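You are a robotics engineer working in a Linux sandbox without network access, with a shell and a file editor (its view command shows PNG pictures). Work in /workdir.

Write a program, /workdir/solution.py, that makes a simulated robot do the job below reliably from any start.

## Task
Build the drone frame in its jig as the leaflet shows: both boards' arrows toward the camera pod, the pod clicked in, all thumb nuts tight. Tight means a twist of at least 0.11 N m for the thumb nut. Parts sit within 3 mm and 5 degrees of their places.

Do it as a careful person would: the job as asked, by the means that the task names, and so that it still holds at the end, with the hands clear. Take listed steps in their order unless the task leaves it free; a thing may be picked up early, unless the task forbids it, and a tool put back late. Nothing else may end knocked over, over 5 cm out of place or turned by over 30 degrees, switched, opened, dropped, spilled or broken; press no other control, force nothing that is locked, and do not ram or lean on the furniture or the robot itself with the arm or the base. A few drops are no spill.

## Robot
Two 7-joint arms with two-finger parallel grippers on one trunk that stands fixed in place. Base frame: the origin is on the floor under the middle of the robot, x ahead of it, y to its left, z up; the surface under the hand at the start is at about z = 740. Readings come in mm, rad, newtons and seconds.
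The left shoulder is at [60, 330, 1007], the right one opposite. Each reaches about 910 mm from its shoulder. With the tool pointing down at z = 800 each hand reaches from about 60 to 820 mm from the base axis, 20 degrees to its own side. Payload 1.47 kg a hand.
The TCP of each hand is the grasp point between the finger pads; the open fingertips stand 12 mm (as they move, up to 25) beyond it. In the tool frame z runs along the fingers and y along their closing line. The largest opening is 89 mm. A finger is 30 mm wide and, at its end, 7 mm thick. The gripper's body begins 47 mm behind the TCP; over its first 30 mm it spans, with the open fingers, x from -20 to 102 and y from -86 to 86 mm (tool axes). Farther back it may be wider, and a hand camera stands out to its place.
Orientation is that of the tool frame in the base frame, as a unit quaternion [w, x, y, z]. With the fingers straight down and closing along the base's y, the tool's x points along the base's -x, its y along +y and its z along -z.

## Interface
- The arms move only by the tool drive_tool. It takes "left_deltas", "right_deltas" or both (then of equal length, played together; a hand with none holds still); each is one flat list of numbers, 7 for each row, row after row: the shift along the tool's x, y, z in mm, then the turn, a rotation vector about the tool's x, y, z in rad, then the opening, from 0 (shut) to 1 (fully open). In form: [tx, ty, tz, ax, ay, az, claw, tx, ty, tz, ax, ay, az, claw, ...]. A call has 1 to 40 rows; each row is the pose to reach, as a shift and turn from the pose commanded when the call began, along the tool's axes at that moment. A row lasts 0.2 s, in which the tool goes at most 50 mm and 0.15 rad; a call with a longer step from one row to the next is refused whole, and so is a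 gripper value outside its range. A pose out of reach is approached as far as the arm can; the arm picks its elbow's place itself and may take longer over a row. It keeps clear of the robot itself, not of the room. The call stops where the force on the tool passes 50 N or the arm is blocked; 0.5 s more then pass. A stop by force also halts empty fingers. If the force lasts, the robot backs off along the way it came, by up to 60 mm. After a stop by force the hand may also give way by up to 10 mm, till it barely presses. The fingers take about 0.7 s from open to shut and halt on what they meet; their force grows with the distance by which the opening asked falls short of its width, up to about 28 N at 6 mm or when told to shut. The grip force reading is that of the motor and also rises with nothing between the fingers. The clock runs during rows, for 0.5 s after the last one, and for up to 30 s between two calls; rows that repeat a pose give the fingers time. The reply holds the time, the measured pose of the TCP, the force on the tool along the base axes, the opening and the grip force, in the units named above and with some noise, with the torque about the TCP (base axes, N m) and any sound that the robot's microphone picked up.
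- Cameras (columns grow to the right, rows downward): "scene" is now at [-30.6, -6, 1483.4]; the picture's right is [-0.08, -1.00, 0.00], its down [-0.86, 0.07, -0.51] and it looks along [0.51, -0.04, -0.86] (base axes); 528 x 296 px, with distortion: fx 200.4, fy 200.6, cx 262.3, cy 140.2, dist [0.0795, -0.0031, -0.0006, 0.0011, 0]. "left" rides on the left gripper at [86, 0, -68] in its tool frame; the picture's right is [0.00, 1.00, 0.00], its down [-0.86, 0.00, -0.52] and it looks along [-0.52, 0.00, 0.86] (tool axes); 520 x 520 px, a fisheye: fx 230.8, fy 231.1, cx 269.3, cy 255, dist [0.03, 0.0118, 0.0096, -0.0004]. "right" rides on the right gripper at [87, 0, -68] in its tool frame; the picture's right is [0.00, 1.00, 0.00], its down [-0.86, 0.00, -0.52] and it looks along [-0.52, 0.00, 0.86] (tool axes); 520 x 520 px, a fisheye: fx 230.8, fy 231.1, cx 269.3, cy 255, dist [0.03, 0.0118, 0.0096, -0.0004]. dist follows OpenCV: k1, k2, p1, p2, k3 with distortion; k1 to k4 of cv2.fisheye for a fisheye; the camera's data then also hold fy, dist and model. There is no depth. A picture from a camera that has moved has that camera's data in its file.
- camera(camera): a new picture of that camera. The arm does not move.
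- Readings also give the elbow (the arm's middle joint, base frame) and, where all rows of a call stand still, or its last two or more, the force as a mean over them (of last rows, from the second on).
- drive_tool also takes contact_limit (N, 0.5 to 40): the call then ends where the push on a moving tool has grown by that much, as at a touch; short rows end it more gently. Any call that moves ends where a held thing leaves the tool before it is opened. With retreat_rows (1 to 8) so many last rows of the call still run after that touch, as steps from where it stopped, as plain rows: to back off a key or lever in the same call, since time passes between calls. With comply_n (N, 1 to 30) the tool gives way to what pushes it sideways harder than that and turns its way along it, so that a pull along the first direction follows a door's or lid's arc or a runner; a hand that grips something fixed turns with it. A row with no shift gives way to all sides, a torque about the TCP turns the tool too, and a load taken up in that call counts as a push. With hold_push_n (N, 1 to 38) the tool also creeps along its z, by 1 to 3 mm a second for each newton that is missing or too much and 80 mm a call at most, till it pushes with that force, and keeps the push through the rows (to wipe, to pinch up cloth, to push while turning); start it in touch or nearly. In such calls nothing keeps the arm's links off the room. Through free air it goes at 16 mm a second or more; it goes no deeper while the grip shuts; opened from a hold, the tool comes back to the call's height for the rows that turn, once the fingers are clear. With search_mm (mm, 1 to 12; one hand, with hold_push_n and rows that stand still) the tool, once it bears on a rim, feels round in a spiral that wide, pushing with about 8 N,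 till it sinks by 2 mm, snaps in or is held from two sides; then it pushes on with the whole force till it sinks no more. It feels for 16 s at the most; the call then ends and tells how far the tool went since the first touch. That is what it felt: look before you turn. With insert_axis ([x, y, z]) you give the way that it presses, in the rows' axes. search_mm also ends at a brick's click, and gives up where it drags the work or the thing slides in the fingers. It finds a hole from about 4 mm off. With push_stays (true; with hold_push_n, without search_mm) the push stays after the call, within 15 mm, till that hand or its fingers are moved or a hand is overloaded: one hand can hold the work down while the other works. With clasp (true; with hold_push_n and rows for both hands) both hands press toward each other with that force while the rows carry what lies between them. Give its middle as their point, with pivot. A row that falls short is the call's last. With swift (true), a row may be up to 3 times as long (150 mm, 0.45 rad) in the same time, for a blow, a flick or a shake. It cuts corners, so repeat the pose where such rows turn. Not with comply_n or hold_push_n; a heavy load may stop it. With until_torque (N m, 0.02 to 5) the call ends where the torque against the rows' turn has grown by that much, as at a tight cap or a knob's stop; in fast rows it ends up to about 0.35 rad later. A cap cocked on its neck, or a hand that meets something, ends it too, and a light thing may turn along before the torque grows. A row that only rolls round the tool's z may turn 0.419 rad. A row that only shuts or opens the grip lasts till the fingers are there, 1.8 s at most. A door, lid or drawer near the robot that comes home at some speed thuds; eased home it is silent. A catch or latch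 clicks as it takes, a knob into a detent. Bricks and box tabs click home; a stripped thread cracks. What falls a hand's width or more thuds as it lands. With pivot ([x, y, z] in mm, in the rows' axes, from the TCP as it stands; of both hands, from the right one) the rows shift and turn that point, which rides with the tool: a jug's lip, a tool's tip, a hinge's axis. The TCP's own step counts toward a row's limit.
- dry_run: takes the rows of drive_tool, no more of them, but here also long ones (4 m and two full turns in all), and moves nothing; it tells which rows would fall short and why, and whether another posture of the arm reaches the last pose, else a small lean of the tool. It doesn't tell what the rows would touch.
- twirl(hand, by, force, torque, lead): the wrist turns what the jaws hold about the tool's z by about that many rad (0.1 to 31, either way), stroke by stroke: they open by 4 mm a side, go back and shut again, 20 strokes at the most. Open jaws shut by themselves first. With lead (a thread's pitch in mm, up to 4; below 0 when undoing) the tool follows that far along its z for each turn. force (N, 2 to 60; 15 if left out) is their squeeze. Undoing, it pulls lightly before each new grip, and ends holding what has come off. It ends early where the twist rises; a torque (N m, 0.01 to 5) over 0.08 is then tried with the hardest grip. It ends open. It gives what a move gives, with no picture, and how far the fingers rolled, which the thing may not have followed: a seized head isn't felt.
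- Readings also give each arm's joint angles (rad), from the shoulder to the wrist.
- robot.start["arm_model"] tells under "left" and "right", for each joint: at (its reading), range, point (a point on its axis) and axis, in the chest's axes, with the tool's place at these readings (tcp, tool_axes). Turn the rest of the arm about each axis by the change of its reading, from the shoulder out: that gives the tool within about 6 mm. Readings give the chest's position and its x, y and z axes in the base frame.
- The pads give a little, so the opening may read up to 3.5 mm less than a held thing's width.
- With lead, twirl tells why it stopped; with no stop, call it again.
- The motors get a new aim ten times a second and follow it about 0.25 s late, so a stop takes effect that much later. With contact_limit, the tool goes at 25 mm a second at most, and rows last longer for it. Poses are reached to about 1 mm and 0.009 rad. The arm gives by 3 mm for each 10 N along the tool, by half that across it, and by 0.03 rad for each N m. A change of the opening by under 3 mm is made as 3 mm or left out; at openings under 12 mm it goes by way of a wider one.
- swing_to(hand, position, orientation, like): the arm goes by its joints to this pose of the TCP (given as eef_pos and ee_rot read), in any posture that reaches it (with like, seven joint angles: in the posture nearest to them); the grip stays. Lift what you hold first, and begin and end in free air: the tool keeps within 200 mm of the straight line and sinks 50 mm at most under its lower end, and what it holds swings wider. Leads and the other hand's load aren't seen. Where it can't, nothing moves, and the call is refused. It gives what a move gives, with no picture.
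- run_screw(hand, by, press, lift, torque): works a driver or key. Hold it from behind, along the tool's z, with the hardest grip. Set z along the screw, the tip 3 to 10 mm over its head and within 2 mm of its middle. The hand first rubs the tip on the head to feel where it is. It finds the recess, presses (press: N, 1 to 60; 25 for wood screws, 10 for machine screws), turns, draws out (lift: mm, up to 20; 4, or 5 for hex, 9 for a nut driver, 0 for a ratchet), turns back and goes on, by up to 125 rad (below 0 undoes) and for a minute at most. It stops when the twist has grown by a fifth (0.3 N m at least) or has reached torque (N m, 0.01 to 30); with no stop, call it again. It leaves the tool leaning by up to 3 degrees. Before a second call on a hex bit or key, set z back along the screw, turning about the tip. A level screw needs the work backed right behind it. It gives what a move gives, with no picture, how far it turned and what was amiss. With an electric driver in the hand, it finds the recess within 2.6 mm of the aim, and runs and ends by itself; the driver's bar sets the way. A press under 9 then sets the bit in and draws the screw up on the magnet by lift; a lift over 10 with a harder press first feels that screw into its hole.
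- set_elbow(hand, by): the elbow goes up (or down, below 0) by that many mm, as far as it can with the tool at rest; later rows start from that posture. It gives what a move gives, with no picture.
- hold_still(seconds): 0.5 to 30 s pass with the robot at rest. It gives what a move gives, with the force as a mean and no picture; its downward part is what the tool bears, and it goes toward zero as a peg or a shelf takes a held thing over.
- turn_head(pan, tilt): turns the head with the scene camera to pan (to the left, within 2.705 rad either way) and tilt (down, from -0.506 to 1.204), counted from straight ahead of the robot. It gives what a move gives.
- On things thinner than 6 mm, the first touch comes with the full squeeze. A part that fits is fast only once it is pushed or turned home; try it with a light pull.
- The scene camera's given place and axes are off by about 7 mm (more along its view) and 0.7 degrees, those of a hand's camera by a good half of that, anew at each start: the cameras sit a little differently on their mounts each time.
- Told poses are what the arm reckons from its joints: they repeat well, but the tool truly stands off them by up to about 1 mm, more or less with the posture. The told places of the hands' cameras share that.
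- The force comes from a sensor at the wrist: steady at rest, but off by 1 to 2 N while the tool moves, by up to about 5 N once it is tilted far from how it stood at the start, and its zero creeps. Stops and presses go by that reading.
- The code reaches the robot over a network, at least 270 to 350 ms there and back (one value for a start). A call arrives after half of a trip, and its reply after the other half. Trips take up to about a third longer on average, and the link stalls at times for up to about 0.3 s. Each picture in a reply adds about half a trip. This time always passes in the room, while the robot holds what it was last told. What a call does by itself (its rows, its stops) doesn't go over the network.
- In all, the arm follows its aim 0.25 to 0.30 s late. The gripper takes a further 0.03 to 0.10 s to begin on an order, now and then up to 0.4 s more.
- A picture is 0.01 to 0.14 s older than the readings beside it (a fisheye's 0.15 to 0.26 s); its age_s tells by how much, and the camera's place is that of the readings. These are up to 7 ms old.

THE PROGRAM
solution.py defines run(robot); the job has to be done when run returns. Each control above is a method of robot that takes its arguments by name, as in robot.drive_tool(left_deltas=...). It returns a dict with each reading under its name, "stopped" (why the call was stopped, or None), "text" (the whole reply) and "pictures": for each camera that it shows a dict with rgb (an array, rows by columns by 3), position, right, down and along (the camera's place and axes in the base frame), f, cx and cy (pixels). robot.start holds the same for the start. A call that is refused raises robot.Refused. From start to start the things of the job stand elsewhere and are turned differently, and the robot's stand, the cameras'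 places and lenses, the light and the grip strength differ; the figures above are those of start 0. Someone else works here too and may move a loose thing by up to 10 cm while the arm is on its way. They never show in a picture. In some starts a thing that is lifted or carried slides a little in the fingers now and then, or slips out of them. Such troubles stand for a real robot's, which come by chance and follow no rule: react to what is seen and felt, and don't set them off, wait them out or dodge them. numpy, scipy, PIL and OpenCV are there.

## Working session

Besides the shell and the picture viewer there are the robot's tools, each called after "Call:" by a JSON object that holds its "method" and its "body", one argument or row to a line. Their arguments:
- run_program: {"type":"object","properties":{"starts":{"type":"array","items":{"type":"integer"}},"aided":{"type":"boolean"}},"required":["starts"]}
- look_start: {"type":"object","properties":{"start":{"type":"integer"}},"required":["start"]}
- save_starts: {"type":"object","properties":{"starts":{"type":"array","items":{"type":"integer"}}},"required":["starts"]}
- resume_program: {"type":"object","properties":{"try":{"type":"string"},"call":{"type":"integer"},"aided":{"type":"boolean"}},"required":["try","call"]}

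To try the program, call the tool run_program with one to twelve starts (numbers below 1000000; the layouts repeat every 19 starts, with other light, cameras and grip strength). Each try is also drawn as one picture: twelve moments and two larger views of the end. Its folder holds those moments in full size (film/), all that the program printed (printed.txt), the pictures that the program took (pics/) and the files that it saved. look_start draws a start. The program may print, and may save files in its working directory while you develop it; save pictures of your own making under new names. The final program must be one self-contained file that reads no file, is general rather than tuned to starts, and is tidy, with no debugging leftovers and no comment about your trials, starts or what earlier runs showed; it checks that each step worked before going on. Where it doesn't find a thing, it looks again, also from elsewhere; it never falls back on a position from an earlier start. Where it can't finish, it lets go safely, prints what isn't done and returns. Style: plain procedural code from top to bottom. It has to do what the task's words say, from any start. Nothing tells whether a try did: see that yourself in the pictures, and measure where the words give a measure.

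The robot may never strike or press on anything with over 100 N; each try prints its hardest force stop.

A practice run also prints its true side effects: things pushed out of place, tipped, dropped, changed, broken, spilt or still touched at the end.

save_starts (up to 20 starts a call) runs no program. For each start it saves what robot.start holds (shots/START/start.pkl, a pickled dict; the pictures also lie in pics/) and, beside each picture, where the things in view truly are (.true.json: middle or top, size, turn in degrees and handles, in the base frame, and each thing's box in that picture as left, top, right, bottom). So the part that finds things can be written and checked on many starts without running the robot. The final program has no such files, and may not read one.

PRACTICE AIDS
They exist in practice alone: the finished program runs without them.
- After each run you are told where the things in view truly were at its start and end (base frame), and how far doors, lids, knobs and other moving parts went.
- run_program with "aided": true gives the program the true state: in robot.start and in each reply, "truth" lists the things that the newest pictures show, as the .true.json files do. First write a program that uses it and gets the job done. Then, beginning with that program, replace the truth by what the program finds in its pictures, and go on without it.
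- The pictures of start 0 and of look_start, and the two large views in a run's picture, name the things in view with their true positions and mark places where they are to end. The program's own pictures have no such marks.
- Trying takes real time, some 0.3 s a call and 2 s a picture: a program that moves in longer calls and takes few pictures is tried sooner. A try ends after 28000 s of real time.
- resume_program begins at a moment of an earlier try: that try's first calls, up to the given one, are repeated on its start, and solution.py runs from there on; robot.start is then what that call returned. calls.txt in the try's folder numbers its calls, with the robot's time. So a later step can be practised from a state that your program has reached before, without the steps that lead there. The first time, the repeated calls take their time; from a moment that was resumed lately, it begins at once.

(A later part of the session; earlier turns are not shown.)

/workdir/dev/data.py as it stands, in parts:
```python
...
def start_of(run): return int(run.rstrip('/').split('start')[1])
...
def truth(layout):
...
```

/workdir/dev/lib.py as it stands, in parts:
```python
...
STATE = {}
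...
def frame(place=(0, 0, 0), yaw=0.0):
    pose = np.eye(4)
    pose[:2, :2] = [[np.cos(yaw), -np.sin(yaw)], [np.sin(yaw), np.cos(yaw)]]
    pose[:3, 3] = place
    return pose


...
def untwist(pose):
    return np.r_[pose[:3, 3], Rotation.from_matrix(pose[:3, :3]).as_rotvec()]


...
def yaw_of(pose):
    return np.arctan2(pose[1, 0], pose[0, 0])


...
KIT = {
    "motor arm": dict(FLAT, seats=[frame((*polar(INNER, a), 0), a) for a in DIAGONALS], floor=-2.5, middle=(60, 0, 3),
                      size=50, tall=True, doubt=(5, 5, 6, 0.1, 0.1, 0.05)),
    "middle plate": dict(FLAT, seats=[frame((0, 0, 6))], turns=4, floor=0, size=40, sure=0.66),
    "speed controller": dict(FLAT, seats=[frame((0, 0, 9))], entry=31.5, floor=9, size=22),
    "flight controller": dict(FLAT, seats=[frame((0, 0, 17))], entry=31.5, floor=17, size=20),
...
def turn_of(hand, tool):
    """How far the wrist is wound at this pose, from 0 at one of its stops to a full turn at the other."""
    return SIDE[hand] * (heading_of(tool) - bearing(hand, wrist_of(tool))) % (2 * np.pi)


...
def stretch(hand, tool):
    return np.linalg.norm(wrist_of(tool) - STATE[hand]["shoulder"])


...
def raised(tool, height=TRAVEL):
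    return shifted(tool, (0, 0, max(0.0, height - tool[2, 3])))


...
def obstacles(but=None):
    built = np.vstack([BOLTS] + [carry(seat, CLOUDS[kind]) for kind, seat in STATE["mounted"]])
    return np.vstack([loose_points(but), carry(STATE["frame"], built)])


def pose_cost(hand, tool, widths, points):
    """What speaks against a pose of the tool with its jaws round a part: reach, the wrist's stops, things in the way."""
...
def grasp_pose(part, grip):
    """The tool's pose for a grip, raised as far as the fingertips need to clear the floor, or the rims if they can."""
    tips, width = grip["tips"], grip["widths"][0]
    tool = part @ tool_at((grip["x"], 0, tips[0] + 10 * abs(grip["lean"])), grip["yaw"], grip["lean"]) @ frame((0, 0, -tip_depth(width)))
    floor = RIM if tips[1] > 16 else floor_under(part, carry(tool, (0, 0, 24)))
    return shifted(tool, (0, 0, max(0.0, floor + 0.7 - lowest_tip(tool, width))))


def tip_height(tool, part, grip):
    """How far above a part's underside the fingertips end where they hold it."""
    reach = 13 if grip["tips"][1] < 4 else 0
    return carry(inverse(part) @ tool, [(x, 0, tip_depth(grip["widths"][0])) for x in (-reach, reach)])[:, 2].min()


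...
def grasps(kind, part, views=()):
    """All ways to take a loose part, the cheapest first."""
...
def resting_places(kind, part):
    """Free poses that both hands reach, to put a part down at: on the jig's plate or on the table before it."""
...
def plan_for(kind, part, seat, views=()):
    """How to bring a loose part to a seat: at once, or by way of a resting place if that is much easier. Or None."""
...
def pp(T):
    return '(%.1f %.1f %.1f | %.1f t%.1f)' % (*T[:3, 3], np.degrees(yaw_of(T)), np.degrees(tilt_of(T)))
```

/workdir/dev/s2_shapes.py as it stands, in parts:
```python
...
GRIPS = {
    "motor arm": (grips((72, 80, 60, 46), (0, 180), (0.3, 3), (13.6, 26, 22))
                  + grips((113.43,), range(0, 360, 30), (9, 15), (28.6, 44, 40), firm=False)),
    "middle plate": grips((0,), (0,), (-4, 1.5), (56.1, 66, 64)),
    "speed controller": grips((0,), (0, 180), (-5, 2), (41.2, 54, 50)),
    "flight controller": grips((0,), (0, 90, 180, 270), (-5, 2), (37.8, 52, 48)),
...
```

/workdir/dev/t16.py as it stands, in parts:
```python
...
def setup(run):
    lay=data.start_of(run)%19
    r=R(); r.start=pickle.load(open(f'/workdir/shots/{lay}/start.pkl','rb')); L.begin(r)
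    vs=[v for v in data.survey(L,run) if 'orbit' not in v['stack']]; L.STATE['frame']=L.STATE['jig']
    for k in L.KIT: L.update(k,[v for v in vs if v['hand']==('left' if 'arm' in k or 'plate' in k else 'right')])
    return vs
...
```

```bash
cd /workdir; ls runs; cat dev/exp_common.py; cat dev/pr.sh; ls runs/013* runs/012* | head -40
```

```text
002_start1
003_start0
004_start0
005_start0
006_start0
007_start0
008_start0
009_start0
010_start0
011_start0
012_start0
013_start0
014_start10
014_start15
014_start5
014_start8
015_start20
015_start21
015_start23
015_start25
015_start26
015_start28
015_start30
015_start31
015_start32
015_start35
015_start36
015_start37
016_start0
016_start14
016_start3


def setup0(robot):
    begin(robot)
    STATE['left']['mount'] = MOUNT @ twist([-1.936, 3.015, -0.365, .00196, .00643, -.00352])
    STATE['right']['mount'] = MOUNT @ twist([3.292, -2.504, 7.12, -.00305, -.00335, .00205])
def rep(h, tag='', ref=None):
    r = STATE['reading']; T = tool_pose(h)
    extra = r['text'].split('head pan')[-1].split('\n', 1)[1:]
    note(tag, 'pos', T[:3, 3] if ref is None else T[:3, 3] - ref[:3, 3], 'F', r[h + '_contact_force'], 'M', r[h + '_ft_torque'], 'w', width_of(h), 'g', r[h + '_grip_force'], '|', ' / '.join(extra).replace('\n', ' / '), '|' , [l for l in r['text'].split('\n') if 'sound' in l or 'heard' in l])
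def turn_to(h, target, via_yaw=None, **kw):
    if via_yaw is not None:
        mid = tool_at((STATE[h]['aim'][:3, 3] + target[:3, 3]) / 2, via_yaw); go(h, mid, **kw)
    go(h, target, **kw)
def pick0(h, kind, guess, grip, opening, squeeze, spread=(3, 3, 3, .01, .01, .1)):
    g = guess @ grip
    go(h, shifted(g, (0, 0, 90)), opening=60); v1 = look(h)
    go(h, shifted(g, (0, 0, 45))); v2 = look(h)
    P = fit([v1, v2], SHAPES[kind], guess, spread); note(kind, pp(P), agreement([v1, v2], SHAPES[kind], P))
    P = frame(P[:3, 3], yaw_of(P))
    g = P @ grip
    go(h, shifted(g, (0, 0, 15)), opening=opening, rest=2); settle(h, shifted(g, (0, 0, 15)))
    go(h, g, step=5, contact_limit=6, rest=1); rep(h, 'down', g)
    go(h, STATE[h]['aim'], opening=squeeze, rest=2); rep(h, 'shut', g)
    held = inverse(tool_pose(h)) @ P
    go(h, shifted(g, (0, 0, 20)), step=10); go(h, shifted(g, (0, 0, 90)), step=30); rep(h, 'up', g)
    v = look(h)
    H = fit([v], SHAPES[kind], v['tool'] @ held, [1, 1, .3, .005, .01, .02])
    note('in hand', untwist(inverse(v['tool'] @ held) @ H) * [1, 1, 1, 1e3, 1e3, 1e3], agreement([v], SHAPES[kind], H))
    return inverse(v['tool']) @ H
def rehold(h, kind, held):
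    v = look(h)
    H = fit([v], SHAPES[kind], v['tool'] @ held, [1, 1, .3, .005, .01, .02])
    J = fit([v], SHAPES['jig'], STATE[h]['jig'], [1, 1, .2, 0, 0, .01])
    note('in hand', untwist(inverse(v['tool'] @ held) @ H) * [1, 1, 1, 1e3, 1e3, 1e3], agreement([v], SHAPES[kind], H), 'jig', pp(J))
    return inverse(v['tool']) @ H
def jig0(h, yaws):
    vs = []
    for yaw in yaws:
        go(h, tool_at((430, 0, 850), yaw * DEG)); vs.append(look(h))
    J = fit(vs, SHAPES['jig'], frame((430, 0, 753), np.pi / 2), [3, 3, 3, 0, 0, .05])
    B = fit(vs, SHAPES['bottom plate'], J, [3, 3, 0, 0, 0, .05])
    note('jig', pp(J), pp(B)); STATE[h]['jig'] = J
    return J

YAW = {'left': 0.0, 'right': 0.0}
def fly(h, place, yaw, opening=None, step=45):
    a = STATE[h]['aim']; y0 = YAW[h]; place = np.array(place, float)
    n = int(max(1, np.ceil(np.linalg.norm(place - a[:3, 3]) / step), np.ceil(abs(yaw - y0) / 0.14)))
    path = [tool_at(a[:3, 3] + (place - a[:3, 3]) * i / n, y0 + (yaw - y0) * i / n) for i in range(1, n + 1)]
    for i in range(0, n, 20):
        drive(h, path[i:i + 20], opening)
    YAW[h] = yaw
def near(yaw, ref):
    return ref + wrap(yaw - ref)
def tyaw(T):
    return yaw_of(T @ FLIP)
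def pick1(h, kind, guess, grip, opening, ref, squeeze=0, spread=(3, 3, 3, .01, .01, .1)):
    g = guess @ grip; y = near(tyaw(g), ref * DEG)
    fly(h, [g[0, 3], g[1, 3], 865], y, 70); v1 = look(h)
    fly(h, g[:3, 3] + [0, 0, 50], y); v2 = look(h)
    P = fit([v1, v2], SHAPES[kind], guess, spread); note(kind, pp(P), agreement([v1, v2], SHAPES[kind], P))
    P = frame(P[:3, 3], yaw_of(P)); g = P @ grip
    go(h, shifted(g, (0, 0, 12)), opening=opening, rest=2)
    go(h, g, step=5, contact_limit=6, rest=1); rep(h, 'down', g)
    go(h, STATE[h]['aim'], opening=squeeze); rep(h, 'shut', g)
    held = inverse(tool_pose(h)) @ P
    drive(h, line(g, shifted(g, (0, 0, 16)), 8) + line(shifted(g, (0, 0, 16)), frame((0, 0, 865 - g[2, 3])) @ g, 30))
    rep(h, 'up', g)
    if width_of(h) < 3: raise SystemError('lost')
    v = look(h)
    sp = np.array([1, 1, .3, .005, .01, .02]) * (np.array(spread) > 0)
    H = fit([v], SHAPES[kind], v['tool'] @ held, sp)
    note('in hand', untwist(inverse(v['tool'] @ held) @ H) * [1, 1, 1, 1e3, 1e3, 1e3], agreement([v], SHAPES[kind], H))
    return inverse(v['tool']) @ H
def place1(h, kind, held, seat, ref, clear, opening, stop=0.5, push=False):
    goal = seat @ inverse(held); y = near(tyaw(goal), ref * DEG)
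    fly(h, [goal[0, 3], goal[1, 3], 865], y, step=35)
    go(h, shifted(goal, (0, 0, clear + 3)), step=20)
    v = look(h); H = fit([v], SHAPES[kind], v['tool'] @ held, [1, 1, .3, .005, .01, .02])
    note('over', untwist(inverse(v['tool'] @ held) @ H) * [1, 1, 1, 1e3, 1e3, 1e3], agreement([v], SHAPES[kind], H)); rep(h, 'over', goal)
    if width_of(h) < 3: raise SystemError('lost')
    go(h, shifted(goal, (0, 0, stop)), step=4, contact_limit=12, rest=1); rep(h, 'in', goal)
    if tool_pose(h)[2, 3] - goal[2, 3] > stop + 2.5 and not push and opening is not None:
        drive(h, [STATE[h]['aim']] * 4, hold_push_n=8, search_mm=3); rep(h, 'search', goal)
    if push:
        go(h, STATE[h]['aim'], rest=10, hold_push_n=15); rep(h, 'push 15', goal)
        go(h, STATE[h]['aim'], rest=10, hold_push_n=30); rep(h, 'push 30', goal)
    if opening is None:
        return goal
    go(h, STATE[h]['aim'], opening=opening); rep(h, 'open', goal)
    go(h, shifted(goal, (0, 0, 865 - goal[2, 3])), step=20)
    v = look(h); P = fit([v], SHAPES[kind], seat, [2, 2, .3, .003, .003, .05]); note('seated', untwist(inverse(seat) @ P) * [1, 1, 1, 1e3, 1e3, 1e3], agreement([v], SHAPES[kind], P))
#!/bin/sh
sed -E 's/stopped in row ([0-9]+) \([a-z]+ hand\): the force on the tool changed by as much as was asked; the commanded pose now lies on the row.s line, as far along as the tool got/TOUCH\1/g; s/np.float64\(([0-9.]{1,4})[0-9]*\)/\1/g' $1/printed.txt | cut -c1-${2:-260}
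runs/012_start0:
calls.txt
film
film.png
log.pkl
pics
printed.txt
solution.py

runs/013_start0:
calls.txt
film
film.png
log.pkl
pics
printed.txt
solution.py
```

View /workdir/start0/pics/000_left.png

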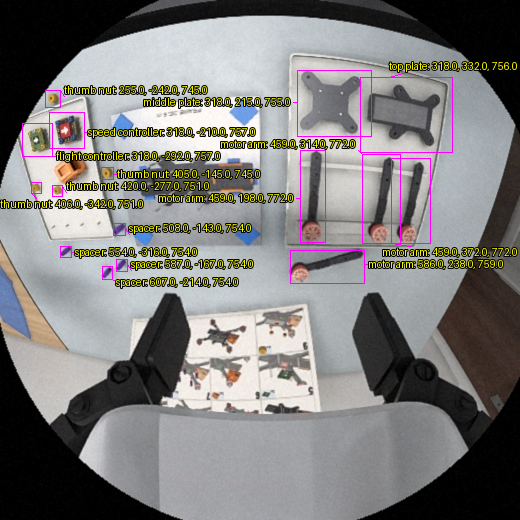

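```bash
cd /workdir; for r in 010 011 012 013; do echo == $r; sh dev/pr.sh runs/${r}_start0 330 | tail -45; done; sed -n '/^def run/,/^import pickle/p' runs/013_start0/solution.py
```

```text
== 010
[2 156s] (429.8 -0.7 807.4 | 90.2 t0.3) (429.8 -0.5 780.6 | -89.5 t0.2) (430.1 -1.0 829.1 | -89.5 t0.1)
[4 160s] probe (0.7, -0.7, 0) IN  [ 0.86 -0.35 -8.81] yaw -0.02 F [ 0.3  0.  -0.2] M [-0.01, 0.03, 0.01]
[7 165s] probe (1.5, -1.5, 0) IN  [ 1.66 -1.35 -8.41] yaw -0.02 F [ 0.1  0.1 -0.1] M [-0.01, 0.01, 0.0]
[10 169s] probe (0, 0, 1.5) IN  [-0.24  0.25 -8.61] yaw 1.76 F [ 0.8  0.  -0.7] M [0.01, -0.01, -0.02]
[13 173s] probe (-3, 0, 0) IN  [-1.94 -1.05 -2.11] yaw -0.02 F [-2.   2.5 11.3] M [-0.17, 0.13, -0.03]
[16 177s] probe (2, 0, 0) IN  [ 3.06 -1.25 -2.21] yaw -0.02 F [-2.   0.9 10.9] M [-0.03, 0.15, -0.02]
[19 181s] touch pos [ 1.56 -1.75 -2.01] F [-0.2, 0.4, 0.7] M [-0.01, 0.0, -0.02] w 56.1 g 27.4 | TOUCH4 | []
[20 184s] {'hold_push_n': 8, 'comply_n': 1} pos [ 2.46 -2.55 -2.21] F [-0.2, 0.4, 8.6] M [0.1, -0.03, -0.01] w 56.1 g 27.0 |  | []
[20 184s] yaw -0.02
[21 185s] up pos [ 2.36 -2.55 -2.21] F [1.4, -0.5, 4.3] M [0.0, -0.04, 0.01] w 56.1 g 27.1 |  | []
[23 188s] touch pos [-0.84  0.95 -3.91] F [1.5, 0.0, -0.9] M [-0.01, -0.02, -0.1] w 56.1 g 27.1 | TOUCH3 | []
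[24 190s] {'hold_push_n': 8, 'comply_n': 1} pos [ -0.04   1.35 -20.81] F [1.1, 0.0, 0.8] M [-0.05, 0.0, -0.13] w 56.1 g 27.3 |  | []
[24 190s] yaw 1.76
[25 192s] up pos [-0.14  1.35 -0.41] F [-0.1, -0.2, -0.4] M [0.03, -0.01, -0.01] w 56.1 g 27.1 |  | []
[27 194s] touch pos [ 2.36 -2.25 -2.21] F [0.1, -0.1, 0.2] M [0.0, -0.01, 0.0] w 56.1 g 27.2 | TOUCH4 | []
[28 205s] {'hold_push_n': 8, 'search_mm': 3} pos [  1.66   1.35 -45.71] F [-0.1, 0.0, 0.1] M [0.01, 0.01, 0.01] w 56.1 g 27.5 | stopped in row 8 (left hand): it sank and bears again, or is held from two sides; the commanded pose is now the measured one | []
[28 205s] yaw 0.3
[29 207s] up pos [ 1.86  1.95 -0.41] F [0.3, 0.0, -0.4] M [-0.02, 0.05, 0.0] w 56.1 g 27.7 |  | []
[31 210s] touch pos [ 0.16 -1.05 -2.31] F [0.3, -0.2, 0.1] M [0.04, 0.05, 0.0] w 56.1 g 27.0 | TOUCH3 | []
[32 218s] {'hold_push_n': 8, 'search_mm': 3} pos [  1.66   0.85 -45.81] F [-0.2, 0.1, 0.2] M [0.0, -0.01, 0.01] w 56.1 g 26.9 | stopped in row 8 (left hand): it sank and bears again, or is held from two sides; the commanded pose is now the measured one | []
[32 218s] yaw 0.14
[33 220s] up pos [ 1.96  1.45 -0.21] F [0.0, -0.3, -0.5] M [0.03, -0.01, 0.01] w 56.1 g 27.0 |  | []
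[35 222s] touch pos [ 1.36 -1.65 -2.11] F [0.1, -0.4, 0.0] M [0.04, 0.07, 0.0] w 56.1 g 27.1 | TOUCH3 | []
[36 225s] {'hold_push_n': 8} pos [ 2.76 -2.45 -2.31] F [-2.2, 1.5, 9.3] M [-0.12, 0.1, -0.02] w 56.1 g 27.1 |  | []
[36 225s] yaw 0.14
[37 226s] up pos [ 2.66 -2.45 -2.31] F [0.3, -0.7, 3.2] M [-0.08, 0.06, 0.03] w 56.1 g 27.3 |  | []
[39 229s] touch pos [-0.64  0.35 -2.31] F [0.2, 0.3, 0.5] M [0.06, 0.05, -0.02] w 56.1 g 27.2 | TOUCH3 | []
[40 231s] {'hold_push_n': 8} pos [-0.04  0.65 -2.81] F [-1.3, 2.6, 8.1] M [0.05, 0.05, -0.12] w 56.1 g 26.9 |  | []
[40 231s] yaw 1.76
[41 232s] up pos [-0.24  0.85 -2.81] F [1.3, 0.6, 2.3] M [0.01, 0.01, -0.01] w 56.1 g 27.4 |  | []
[43 234s] [ 0.08  0.    0.08  0.   -0.   -0.  ]
real 195 s
== 011
[94 310s] spacer (554.4 -316.2 740.1 | 0.0 t0.0) (0.94, 104)
[96 313s] down pos [-0.13  0.01 -0.51] F [0.3, -0.1, 0.3] M [0.03, 0.05, 0.01] w 26.0 g 0.1 |  | []
[97 314s] shut pos [-0.13  0.11 -0.31] F [0.1, 0.3, 0.5] M [-0.03, 0.03, 0.01] w 10.8 g 27.7 |  | []
[100 318s] in hand [0.13 0.15 0.05 0.   0.   0.  ] (1.0, 29)
[104 324s] over [-0.11  0.07  0.05 -0.15  2.06 -0.08] (0.96, 29)
[104 324s] over pos [-0.85 -0.29 45.07] F [0.1, -0.4, 0.4] M [0.08, 0.03, 0.01] w 10.8 g 28.1 |  | []
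[105 328s] in pos [-0.15 -0.59  0.37] F [0.0, -0.5, 0.1] M [0.0, 0.0, 0.0] w 10.8 g 27.8 |  | []
[106 329s] open pos [-0.05 -0.49  0.57] F [-0.5, -0.4, 0.6] M [0.02, -0.01, 0.01] w 19.5 g 0.1 |  | []
[109 332s] seated [ 0.52  1.43  0.01 -0.05 -0.01 -0.2 ] (0.49, 53)
[115 339s] spacer (587.0 -167.1 740.2 | 0.0 t0.0) (0.97, 104)
[117 343s] down pos [-0.64 -0.13 -0.35] F [0.2, -0.1, 0.3] M [0.03, 0.04, 0.02] w 26.4 g 0.0 |  | []
[118 344s] shut pos [-0.54 -0.13 -0.15] F [0.2, -0.3, 0.5] M [0.07, 0.03, 0.01] w 10.5 g 27.9 |  | []
[121 348s] in hand [ 0.43 -0.05  0.09  0.    0.    0.  ] (1.0, 28)
[125 353s] over [-0.05  0.03  0.    0.14  0.78 -0.01] (1.0, 28)
[125 353s] over pos [-0.1  -0.33 44.75] F [0.0, -0.1, 0.2] M [0.03, 0.01, 0.01] w 10.5 g 27.6 |  | []
[126 357s] in pos [ 0.3  -0.33 10.35] F [-0.7, -0.9, 2.1] M [0.03, 0.05, 0.02] w 10.5 g 27.8 | TOUCH12 | []
[127 358s] open pos [ 0.4  -0.33 11.05] F [1.7, -1.2, 2.5] M [0.01, 0.03, 0.01] w 19.5 g 0.1 |  | []
[130 361s] seated [-0.02  1.33  0.01 -0.13  0.01 -0.4 ] (0.40, 54)
[136 368s] spacer (607.5 -213.9 740.3 | 0.0 t0.0) (0.98, 105)
[138 372s] down pos [ 0.09  0.28 -0.01] F [0.0, -0.3, 0.5] M [0.06, 0.01, 0.02] w 25.7 g 0.0 |  | []
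[139 374s] shut pos [0.09 0.28 0.09] F [0.2, -0.3, 0.3] M [0.06, 0.03, 0.01] w 10.5 g 27.8 |  | []
[142 377s] in hand [-0.12  0.38  0.    0.    0.    0.  ] (1.0, 29)
[146 383s] over [-0.1   0.01  0.01  0.11  0.8   0.02] (1.0, 29)
[146 383s] over pos [-0.9  -0.08 45.12] F [0.1, -0.3, 0.2] M [0.05, 0.02, 0.01] w 10.5 g 27.7 |  | []
[147 387s] in pos [-0.3  -0.08  0.72] F [0.0, -0.2, 0.2] M [0.05, 0.0, 0.01] w 10.5 g 27.9 |  | []
[148 388s] open pos [-0.3  -0.18  0.62] F [0.0, -0.3, 0.3] M [0.06, 0.0, 0.01] w 19.5 g 0.0 |  | []
[151 391s] seated [-0.4  -0.26  0.01 -0.11 -0.04 -1.72] (0.67, 53)
[158 401s] top plate (317.8 350.7 753.8 | 90.2 t0.6) (0.88, 562)
[160 404s] down pos [-0.4   0.46  0.26] F [0.0, 0.1, -0.1] M [-0.03, -0.01, 0.0] w 66.3 g 0.1 |  | []
[161 406s] shut pos [-0.3   0.36  0.56] F [0.0, -0.2, 0.2] M [0.01, 0.0, 0.0] w 56.1 g 27.5 |  | []
[164 410s] in hand [  0.48   0.59   0.2   -0.61   6.87 -11.38] (0.82, 205)
[168 417s] over [ 0.07  0.07 -0.01 -0.7  -0.45 -0.6 ] (0.74, 202)
[168 417s] over pos [-0.22 -0.05 15.67] F [-0.2, 0.1, -0.3] M [-0.04, -0.03, -0.01] w 56.1 g 26.8 |  | []
[169 420s] in pos [ 0.28 -0.15  0.77] F [-0.1, 0.1, 1.7] M [-0.09, -0.08, 0.0] w 56.1 g 27.0 |  | []
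[170 421s] open pos [-0.02 -0.15 -0.13] F [0.0, 0.2, -0.1] M [-0.05, -0.01, -0.01] w 64.5 g 0.1 |  | []
[173 424s] seated [-0.02  0.02 -0.08 -1.13  0.6  -1.14] (0.69, 281)
[180 436s] thumb nut (420.0 -278.0 745.7 | -90.0 t0.0) (0.99, 108)
[182 439s] down pos [-0.12 -0.29  0.05] F [0.0, -0.1, 0.0] M [0.04, 0.01, 0.02] w 28.5 g 0.2 |  | []
[183 441s] shut pos [-0.12 -0.29  0.15] F [0.0, -0.3, 0.3] M [0.07, 0.01, 0.02] w 15.5 g 27.8 |  | []
[186 444s] in hand [0.29 0.05 0.04 0.   0.   0.  ] (0.84, 33)
[190 450s] over [-0.   -0.03  0.03  0.08 -0.01  0.13] (1.0, 34)
[190 450s] over pos [-0.51 -0.   15.2 ] F [-0.1, -0.3, 0.2] M [0.07, -0.01, 0.02] w 15.5 g 27.7 |  | []
[191 452s] in pos [-0.11  0.1   3.6 ] F [-2.1, -1.8, 6.2] M [-0.01, 0.13, 0.03] w 15.5 g 28.5 |  | []
[191 452s] [-0.03  0.05 27.01  0.    3.14  0.01]
real 512 s
== 012
[1 457s] twirl pos [ 0.62 19.79 42.1 ] F [0.2, -0.1, 0.2] M [0.04, 0.03, 0.03] w 0.0 g 21.5 | stops so far: 2, the hardest at 50 N / fingers rolled: 0.0 / strokes: 0 / stopped: the jaws are shut, and hold nothing | []
[1 457s] yaw -88.83
t: 456.6
left_eef_pos: [399.9, 400.2, 950.6]
left_ee_rot: [0.0, 0.708, -0.706, -0.004]
left_contact_force: [-0.1, 0.0, 0.0]
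left_mean force: [-0.14, 0.06, -0.01]
left_ft_torque: [0.0, -0.03, -0.01]
left_gripper_width: 64.5
left_grip_force: 0.1
left_joint angles: [-2.15, 0.805, 2.152, 2.429, -0.679, 1.307, -1.178]
left_elbow: [-8.1, 514.0, 1230.8]
right_eef_pos: [464.3, -13.8, 835.3]
right_ee_rot: [0.003, 0.7, 0.714, 0.025]
right_contact_force: [0.2, -0.1, 0.2]
right_mean force: [0.05, -0.11, 0.2]
right_ft_torque: [0.04, 0.03, 0.03]
right_gripper_width: 0.0
right_grip_force: 21.5
right_joint angles: [0.66, 0.286, 0.005, 2.096, -0.003, 0.709, -0.923]
right_elbow: [164.9, -248.0, 1272.9]
chest position: [0.1, -0.0, 1006.9]
chest axes: [[1.0, 0.0, 0.0], [0.0, 1.0, 0.0], [0.0, 0.0, 1.0]]
head pan, tilt: [-0.084, 1.033]
stops so far: 2, the hardest at 50 N
fingers rolled: 0.0
strokes: 0
stopped: the jaws are shut, and hold nothing
[4 459s] nut [0. 0. 2.] (0.0, 0)
[6 464s] twirl pos [ 0.12 20.09 41.8 ] F [0.1, -0.2, 0.2] M [0.05, 0.01, 0.03] w 0.0 g 22.1 | stops so far: 2, the hardest at 50 N / fingers rolled: 0.0 / strokes: 0 / stopped: the jaws are shut, and hold nothing | []
[6 464s] yaw -88.83
[9 466s] nut [0. 0. 2.] (0.0, 0)
[11 470s] twirl pos [ 0.52 19.89 41.7 ] F [0.2, -0.2, 0.3] M [0.06, 0.04, 0.02] w 0.0 g 21.5 | stops so far: 2, the hardest at 50 N / fingers rolled: 0.0 / strokes: 0 / stopped: the jaws are shut, and hold nothing | []
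[11 470s] yaw -88.83
[14 473s] nut [0. 0. 2.] (0.0, 0)
[16 477s] twirl pos [ 0.62 19.69 41.7 ] F [0.3, -0.1, 0.3] M [0.03, 0.05, 0.03] w 0.0 g 21.4 | stops so far: 2, the hardest at 50 N / fingers rolled: 0.0 / strokes: 0 / stopped: the jaws are shut, and hold nothing | []
[16 477s] yaw -88.83
[19 480s] nut [0. 0. 2.] (0.0, 0)
real 34 s
== 013
[190 449s] over pos [-0.2  -0.37 13.68] F [-0.1, -0.1, 0.2] M [0.04, -0.01, 0.02] w 15.5 g 27.6 |  | []
[191 452s] in pos [ 0.6  -0.37  3.58] F [-2.1, -1.8, 6.5] M [0.0, 0.08, 0.03] w 15.5 g 27.5 |  | []
[192 470s] twirl pos [1.1  0.33 2.48] F [0.2, -0.1, 0.0] M [0.04, 0.04, 0.03] w 23.9 g 0.2 | fingers rolled: 6.283 / strokes: 3 | []
[192 470s] yaw 90.0
, tilt: [-0.084, 1.033]
fingers rolled: 6.283
strokes: 3
[195 473s] nut [ 0.43 -0.09  3.25] (1.0, 54)
[197 502s] twirl pos [ 0.7  -0.17  1.38] F [0.2, -0.2, 0.1] M [0.05, 0.03, 0.02] w 22.9 g 0.2 | fingers rolled: 6.283 / strokes: 3 | []
[197 502s] yaw 90.32
[200 505s] nut [ 0.2  -0.08  3.  ] (1.0, 54)
[202 545s] twirl pos [1.3  1.13 1.88] F [0.3, -0.1, 0.2] M [0.03, 0.05, 0.02] w 22.9 g 0.0 | fingers rolled: 6.283 / strokes: 5 | []
[202 545s] yaw -111.45
[205 548s] nut [-0.08  0.15  0.01] (0.88, 54)
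[207 569s] twirl pos [0.7  0.93 1.38] F [0.1, -0.1, 0.1] M [0.03, 0.02, 0.02] w 22.9 g 0.2 | fingers rolled: 6.283 / strokes: 3 | []
[207 569s] yaw 68.97
[210 571s] nut [ 0.21 -0.    3.36] (1.0, 54)
[212 600s] twirl pos [-0.1   0.53  1.28] F [0.3, -0.1, 0.1] M [0.03, 0.05, 0.02] w 22.9 g 0.0 | fingers rolled: 6.283 / strokes: 3 | []
[212 600s] yaw 68.49
[215 602s] nut [-0.53  0.25  1.87] (0.96, 54)
[217 632s] twirl pos [ 0.2  -0.37  1.08] F [0.4, -0.4, 0.2] M [0.07, 0.07, 0.02] w 22.9 g 0.1 | fingers rolled: 6.283 / strokes: 3 | []
[217 632s] yaw 68.65
[220 634s] nut [-0.28  0.02 -0.03] (0.98, 54)
[222 648s] twirl pos [-0.1  -0.27  1.28] F [0.4, -0.2, 0.0] M [0.05, 0.06, 0.02] w 22.9 g 0.0 | fingers rolled: 0.017 / strokes: 2 / stopped: the twist at the wrist rose to the torque asked for | []
[222 648s] yaw 53.59
[225 650s] nut [-0.15  0.03  0.08] (0.96, 54)
[233 661s] thumb nut (406.2 -342.7 745.0 | -90.0 t0.0) (1.0, 107)
[235 665s] down pos [ 18.23 104.82  65.77] F [0.3, 0.2, 0.1] M [-0.01, 0.05, 0.03] w 28.5 g 0.1 |  | []
[236 667s] shut pos [ 18.23 104.92  65.77] F [0.4, 0.1, 0.0] M [0.01, 0.06, 0.02] w 0.0 g 20.9 |  | []
[237 669s] up pos [ 19.53 105.72 158.77] F [0.2, -0.1, 0.2] M [0.02, 0.03, 0.01] w 0.0 g 21.0 |  | []
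real 1577 s
Traceback (most recent call last):
  File "solution.py", line 685, in run
    _run(_Logged(robot))
    ~~~~^^^^^^^^^^^^^^^^
  File "solution.py", line 629, in run
    held = pick1(h, 'thumb nut', frame(p, -90 * DEG), tool_at((0, 0, 2 + tip_depth(16)), 0), 28, -90, spread=(3, 3, 1, 0, 0, 0))
  File "solution.py", line 573, in pick1
    if width_of(h) < 3: raise SystemError('lost')
                        ^^^^^^^^^^^^^^^^^^^^^^^^^
SystemError: lost
def run(robot):
    setup0(robot)
    h = 'right'
    J = frame((430.5, -0.3, 753.2), 89.9 * DEG)
    held = pick1(h, 'speed controller', frame((318, -210, 753), 90 * DEG), tool_at((0, 0, -5 + tip_depth(41)), np.pi), 54, -90)
    place1(h, 'speed controller', held, J @ frame((0, 0, 9)), -90, 23, 50, stop=6)
    held = pick1(h, 'flight controller', frame((318, -292, 753), 90 * DEG), tool_at((0, 0, -5 + tip_depth(38)), np.pi), 52, -90)
    place1(h, 'flight controller', held, J @ frame((0, 0, 17)), -90, 15, 48, stop=4)
    held = pick1(h, 'camera pod', frame((386, -219, 745.5), -67 * DEG), tool_at((0, 0, 10 + tip_depth(35)), 0), 50, -67, spread=(3, 3, .3, .001, .001, .1))
    place1(h, 'camera pod', held, J @ frame((78, 0, 0)), -270, 12, 46, stop=-1, push=True)
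    for p, a in [((508, -143), 45), ((554, -316), 135), ((587, -167), 225), ((607, -214), 315)]:
        held = pick1(h, 'spacer', frame((*p, 740), 0), tool_at((0, 0, 14 + tip_depth(11)), 0), 26, 0, spread=(3, 3, 1, 0, 0, 0))
        place1(h, 'spacer', held, frame(carry(J, (*polar(OUTER, a * DEG), 9)), (-90 if a < 0 else 0) * DEG), 0, 42, 20, stop=4)
    fly(h, (400, -400, 950), 0)
    h = 'left'; YAW[h] = 90 * DEG
    J = frame((429.6, -0.2, 752.9), 90.2 * DEG)
    held = pick1(h, 'top plate', frame((318, 351, 753), 90 * DEG), tool_at((0, 0, -5 + tip_depth(55)), 0), 66, 90)
    place1(h, 'top plate', held, J @ frame((0, 0, 37)), 90, 14, 64)
    fly(h, (400, 400, 950), 90 * DEG)
    h = 'right'
    J = frame((430.5, -0.3, 753.2), 89.9 * DEG)
    for (p, a, lead, kw) in [((420, -277, 745.5), 225, 0.7, dict(torque=0.16)), ((406, -342, 745.5), 135, 1.5, dict(torque=0.16, force=25)), ((405, -145, 740), 45, 0.7, dict(torque=0.3))]:
        held = pick1(h, 'thumb nut', frame(p, -90 * DEG), tool_at((0, 0, 2 + tip_depth(16)), 0), 28, -90, spread=(3, 3, 1, 0, 0, 0))
        seat = frame(carry(J, (*polar(OUTER, a * DEG), 40)), -90 * DEG)
        goal = place1(h, 'thumb nut', held, seat, -90, 12, None)
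        for i in range(8):
            r = call('twirl', hand=h, by=6.28 if a == 225 else 20, lead=lead, **kw)
            STATE[h]['aim'] = tool_pose(h); STATE[h]['opening'] = width_of(h)
            rep(h, 'twirl', goal); note('yaw', np.degrees(tyaw(tool_pose(h))))
            if i == 0: print(r['text'].split('head pan')[1])
            T = STATE[h]['aim']
            go(h, shifted(T, (0, 0, 20)), step=10)
            v = look(h); P = fit([v], SHAPES['thumb nut'], shifted(seat, (0, 0, 2)), [.3, .3, 3, 0, 0, 0]); note('nut', P[:3, 3] - seat[:3, 3], agreement([v], SHAPES['thumb nut'], P))
            if r['stopped']: break
            go(h, T, step=10)
        go(h, shifted(T, (0, 0, 50)), step=20); YAW[h] = near(tyaw(T), -90 * DEG)
        go(h, tool_at(STATE[h]['aim'][:3, 3], YAW[h]))


import pickle as _pickle, time as _time
def run(robot):
    t = _time.time()
    try:
        _run(_Logged(robot))
    finally:
        _pickle.dump(_LOG, open('log.pkl', 'wb'))
        print('real %.0f s' % (_time.time() - t))
```

```bash
cd /workdir/dev; cat > t17.py <<'EOF'
import lib as L, data, t16, numpy as np, sys
run=[r for r in data.RUNS if data.start_of(r)%19==int(sys.argv[1])][0]
vs=t16.setup(run); k=sys.argv[2]
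print('jig',L.pp(L.STATE['jig']))
for p in L.STATE['loose'][k]:
    w=L.grasps(k,p)
    print(L.pp(p), np.degrees(L.untwist(L.frame(yaw=-L.yaw_of(p))@p)[3:]), [(x['hand'][0],round(x['grip']['x']),round(np.degrees(x['grip']['yaw'])),round(np.degrees(x['grip']['lean'])),round(x['cost'],1)) for x in w[:5]])
    print('   rest',len(L.resting_places(k,p)), [ (lambda q: q and (round(q['cost'],1),q['seat'] is None))(L.plan_for(k,p,s)) for s in L.KIT[k]['seats']])
print([t for t in data.truth(int(sys.argv[1])) if t[0]==k])
EOF
OMP_NUM_THREADS=1 python3 t17.py 5 "motor arm"
```

```text
jig (629.9 -49.4 752.0 | 90.1 t0.0)
(597.8 264.7 753.2 | -0.1 t1.5) [-1.41  0.63  0.01] [('l', 113, 30, 0, np.float64(0.0)), ('l', 113, 60, 0, np.float64(0.1)), ('l', 113, 90, 0, np.float64(0.1)), ('l', 113, 120, 0, np.float64(0.2)), ('l', 113, 150, 0, np.float64(0.3))]
   rest 7 [(np.float64(8.2), True), (np.float64(0.4), False), (np.float64(6.2), False), (np.float64(1.9), False)]
(597.8 322.8 753.3 | 0.2 t1.7) [ 1.56  0.62 -0.01] [('l', 113, 90, 0, np.float64(0.1)), ('l', 113, 60, 0, np.float64(0.1)), ('l', 113, 30, 0, np.float64(0.1)), ('l', 113, 120, 0, np.float64(0.2)), ('l', 113, 150, 0, np.float64(0.3))]
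   rest 7 [(np.float64(8.3), True), (np.float64(0.4), False), (np.float64(6.2), False), (np.float64(1.9), False)]
(597.8 206.2 752.4 | -0.3 t4.9) [-4.88  0.41  0.02] [('l', 113, 90, 0, np.float64(0.2)), ('l', 113, 60, 0, np.float64(0.3)), ('l', 113, 90, 6, np.float64(0.4)), ('l', 113, 270, 0, np.float64(0.5)), ('l', 113, 60, 6, np.float64(0.6))]
   rest 7 [(np.float64(8.3), True), (np.float64(1.5), False), (np.float64(7.4), False), (np.float64(3.0), False)]
(714.6 85.9 755.1 | 27.0 t10.0) [ 6.68  7.38 -0.43] []
   rest 7 [None, None, None, None]
[('motor arm', array([659., 322., 772.]), 0.0, 0, 753.0), ('motor arm', array([659., 264., 772.]), 0.0, 0, 753.0), ('motor arm', array([659., 206., 772.]), 0.0, 0, 753.0), ('motor arm', array([772., 112., 767.]), 27.0, 9, 739.0)]
```

```bash
cd /workdir/dev; cat >> t17.py <<'EOF'
p=L.STATE['loose'][k][-1]; pts=L.obstacles(p)
print(L.STATE['left']['shoulder'])
for g in L.GRIPS[k]:
    t=L.grasp_pose(p,g)
    s=L.stretch('left',L.raised(t))
    if s<725: print(g['x'],round(np.degrees(g['yaw'])),round(np.degrees(g['lean'])),round(s),round(np.degrees(L.turn_of('left',t))),round(L.pose_cost('left',t,g['widths'],pts),1), round(L.tip_height(t,p,g),1))
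EOF
OMP_NUM_THREADS=1 python3 t17.py 5 "motor arm" | tail -32; ls ../shots/5/pics
```

```text
jig (629.9 -49.4 752.0 | 90.1 t0.0)
(597.8 264.7 753.2 | -0.1 t1.5) [-1.41  0.63  0.01] [('l', 113, 30, 0, np.float64(0.0)), ('l', 113, 60, 0, np.float64(0.1)), ('l', 113, 90, 0, np.float64(0.1)), ('l', 113, 120, 0, np.float64(0.2)), ('l', 113, 150, 0, np.float64(0.3))]
   rest 7 [(np.float64(8.2), True), (np.float64(0.4), False), (np.float64(6.2), False), (np.float64(1.9), False)]
(597.8 322.8 753.3 | 0.2 t1.7) [ 1.56  0.62 -0.01] [('l', 113, 90, 0, np.float64(0.1)), ('l', 113, 60, 0, np.float64(0.1)), ('l', 113, 30, 0, np.float64(0.1)), ('l', 113, 120, 0, np.float64(0.2)), ('l', 113, 150, 0, np.float64(0.3))]
   rest 7 [(np.float64(8.3), True), (np.float64(0.4), False), (np.float64(6.2), False), (np.float64(1.9), False)]
(597.8 206.2 752.4 | -0.3 t4.9) [-4.88  0.41  0.02] [('l', 113, 90, 0, np.float64(0.2)), ('l', 113, 60, 0, np.float64(0.3)), ('l', 113, 90, 6, np.float64(0.4)), ('l', 113, 270, 0, np.float64(0.5)), ('l', 113, 60, 6, np.float64(0.6))]
   rest 7 [(np.float64(8.3), True), (np.float64(1.5), False), (np.float64(7.4), False), (np.float64(3.0), False)]
(714.6 85.9 755.1 | 27.0 t10.0) [ 6.68  7.38 -0.43] []
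   rest 7 [None, None, None, None]
[('motor arm', array([659., 322., 772.]), 0.0, 0, 753.0), ('motor arm', array([659., 264., 772.]), 0.0, 0, 753.0), ('motor arm', array([659., 206., 772.]), 0.0, 0, 753.0), ('motor arm', array([772., 112., 767.]), 27.0, 9, 739.0)]
[  59.77  330.02 1006.9 ]
60 0 21 725 47 1000.0 -0.7
60 180 -21 725 227 1000.0 -0.7
46 0 21 716 48 1000.0 -0.7
46 180 -21 716 228 1000.0 -0.7
000_left.json
000_left.png
000_left.true.json
000_right.json
000_right.png
000_right.true.json
000_scene.json
000_scene.png
000_scene.true.json
```

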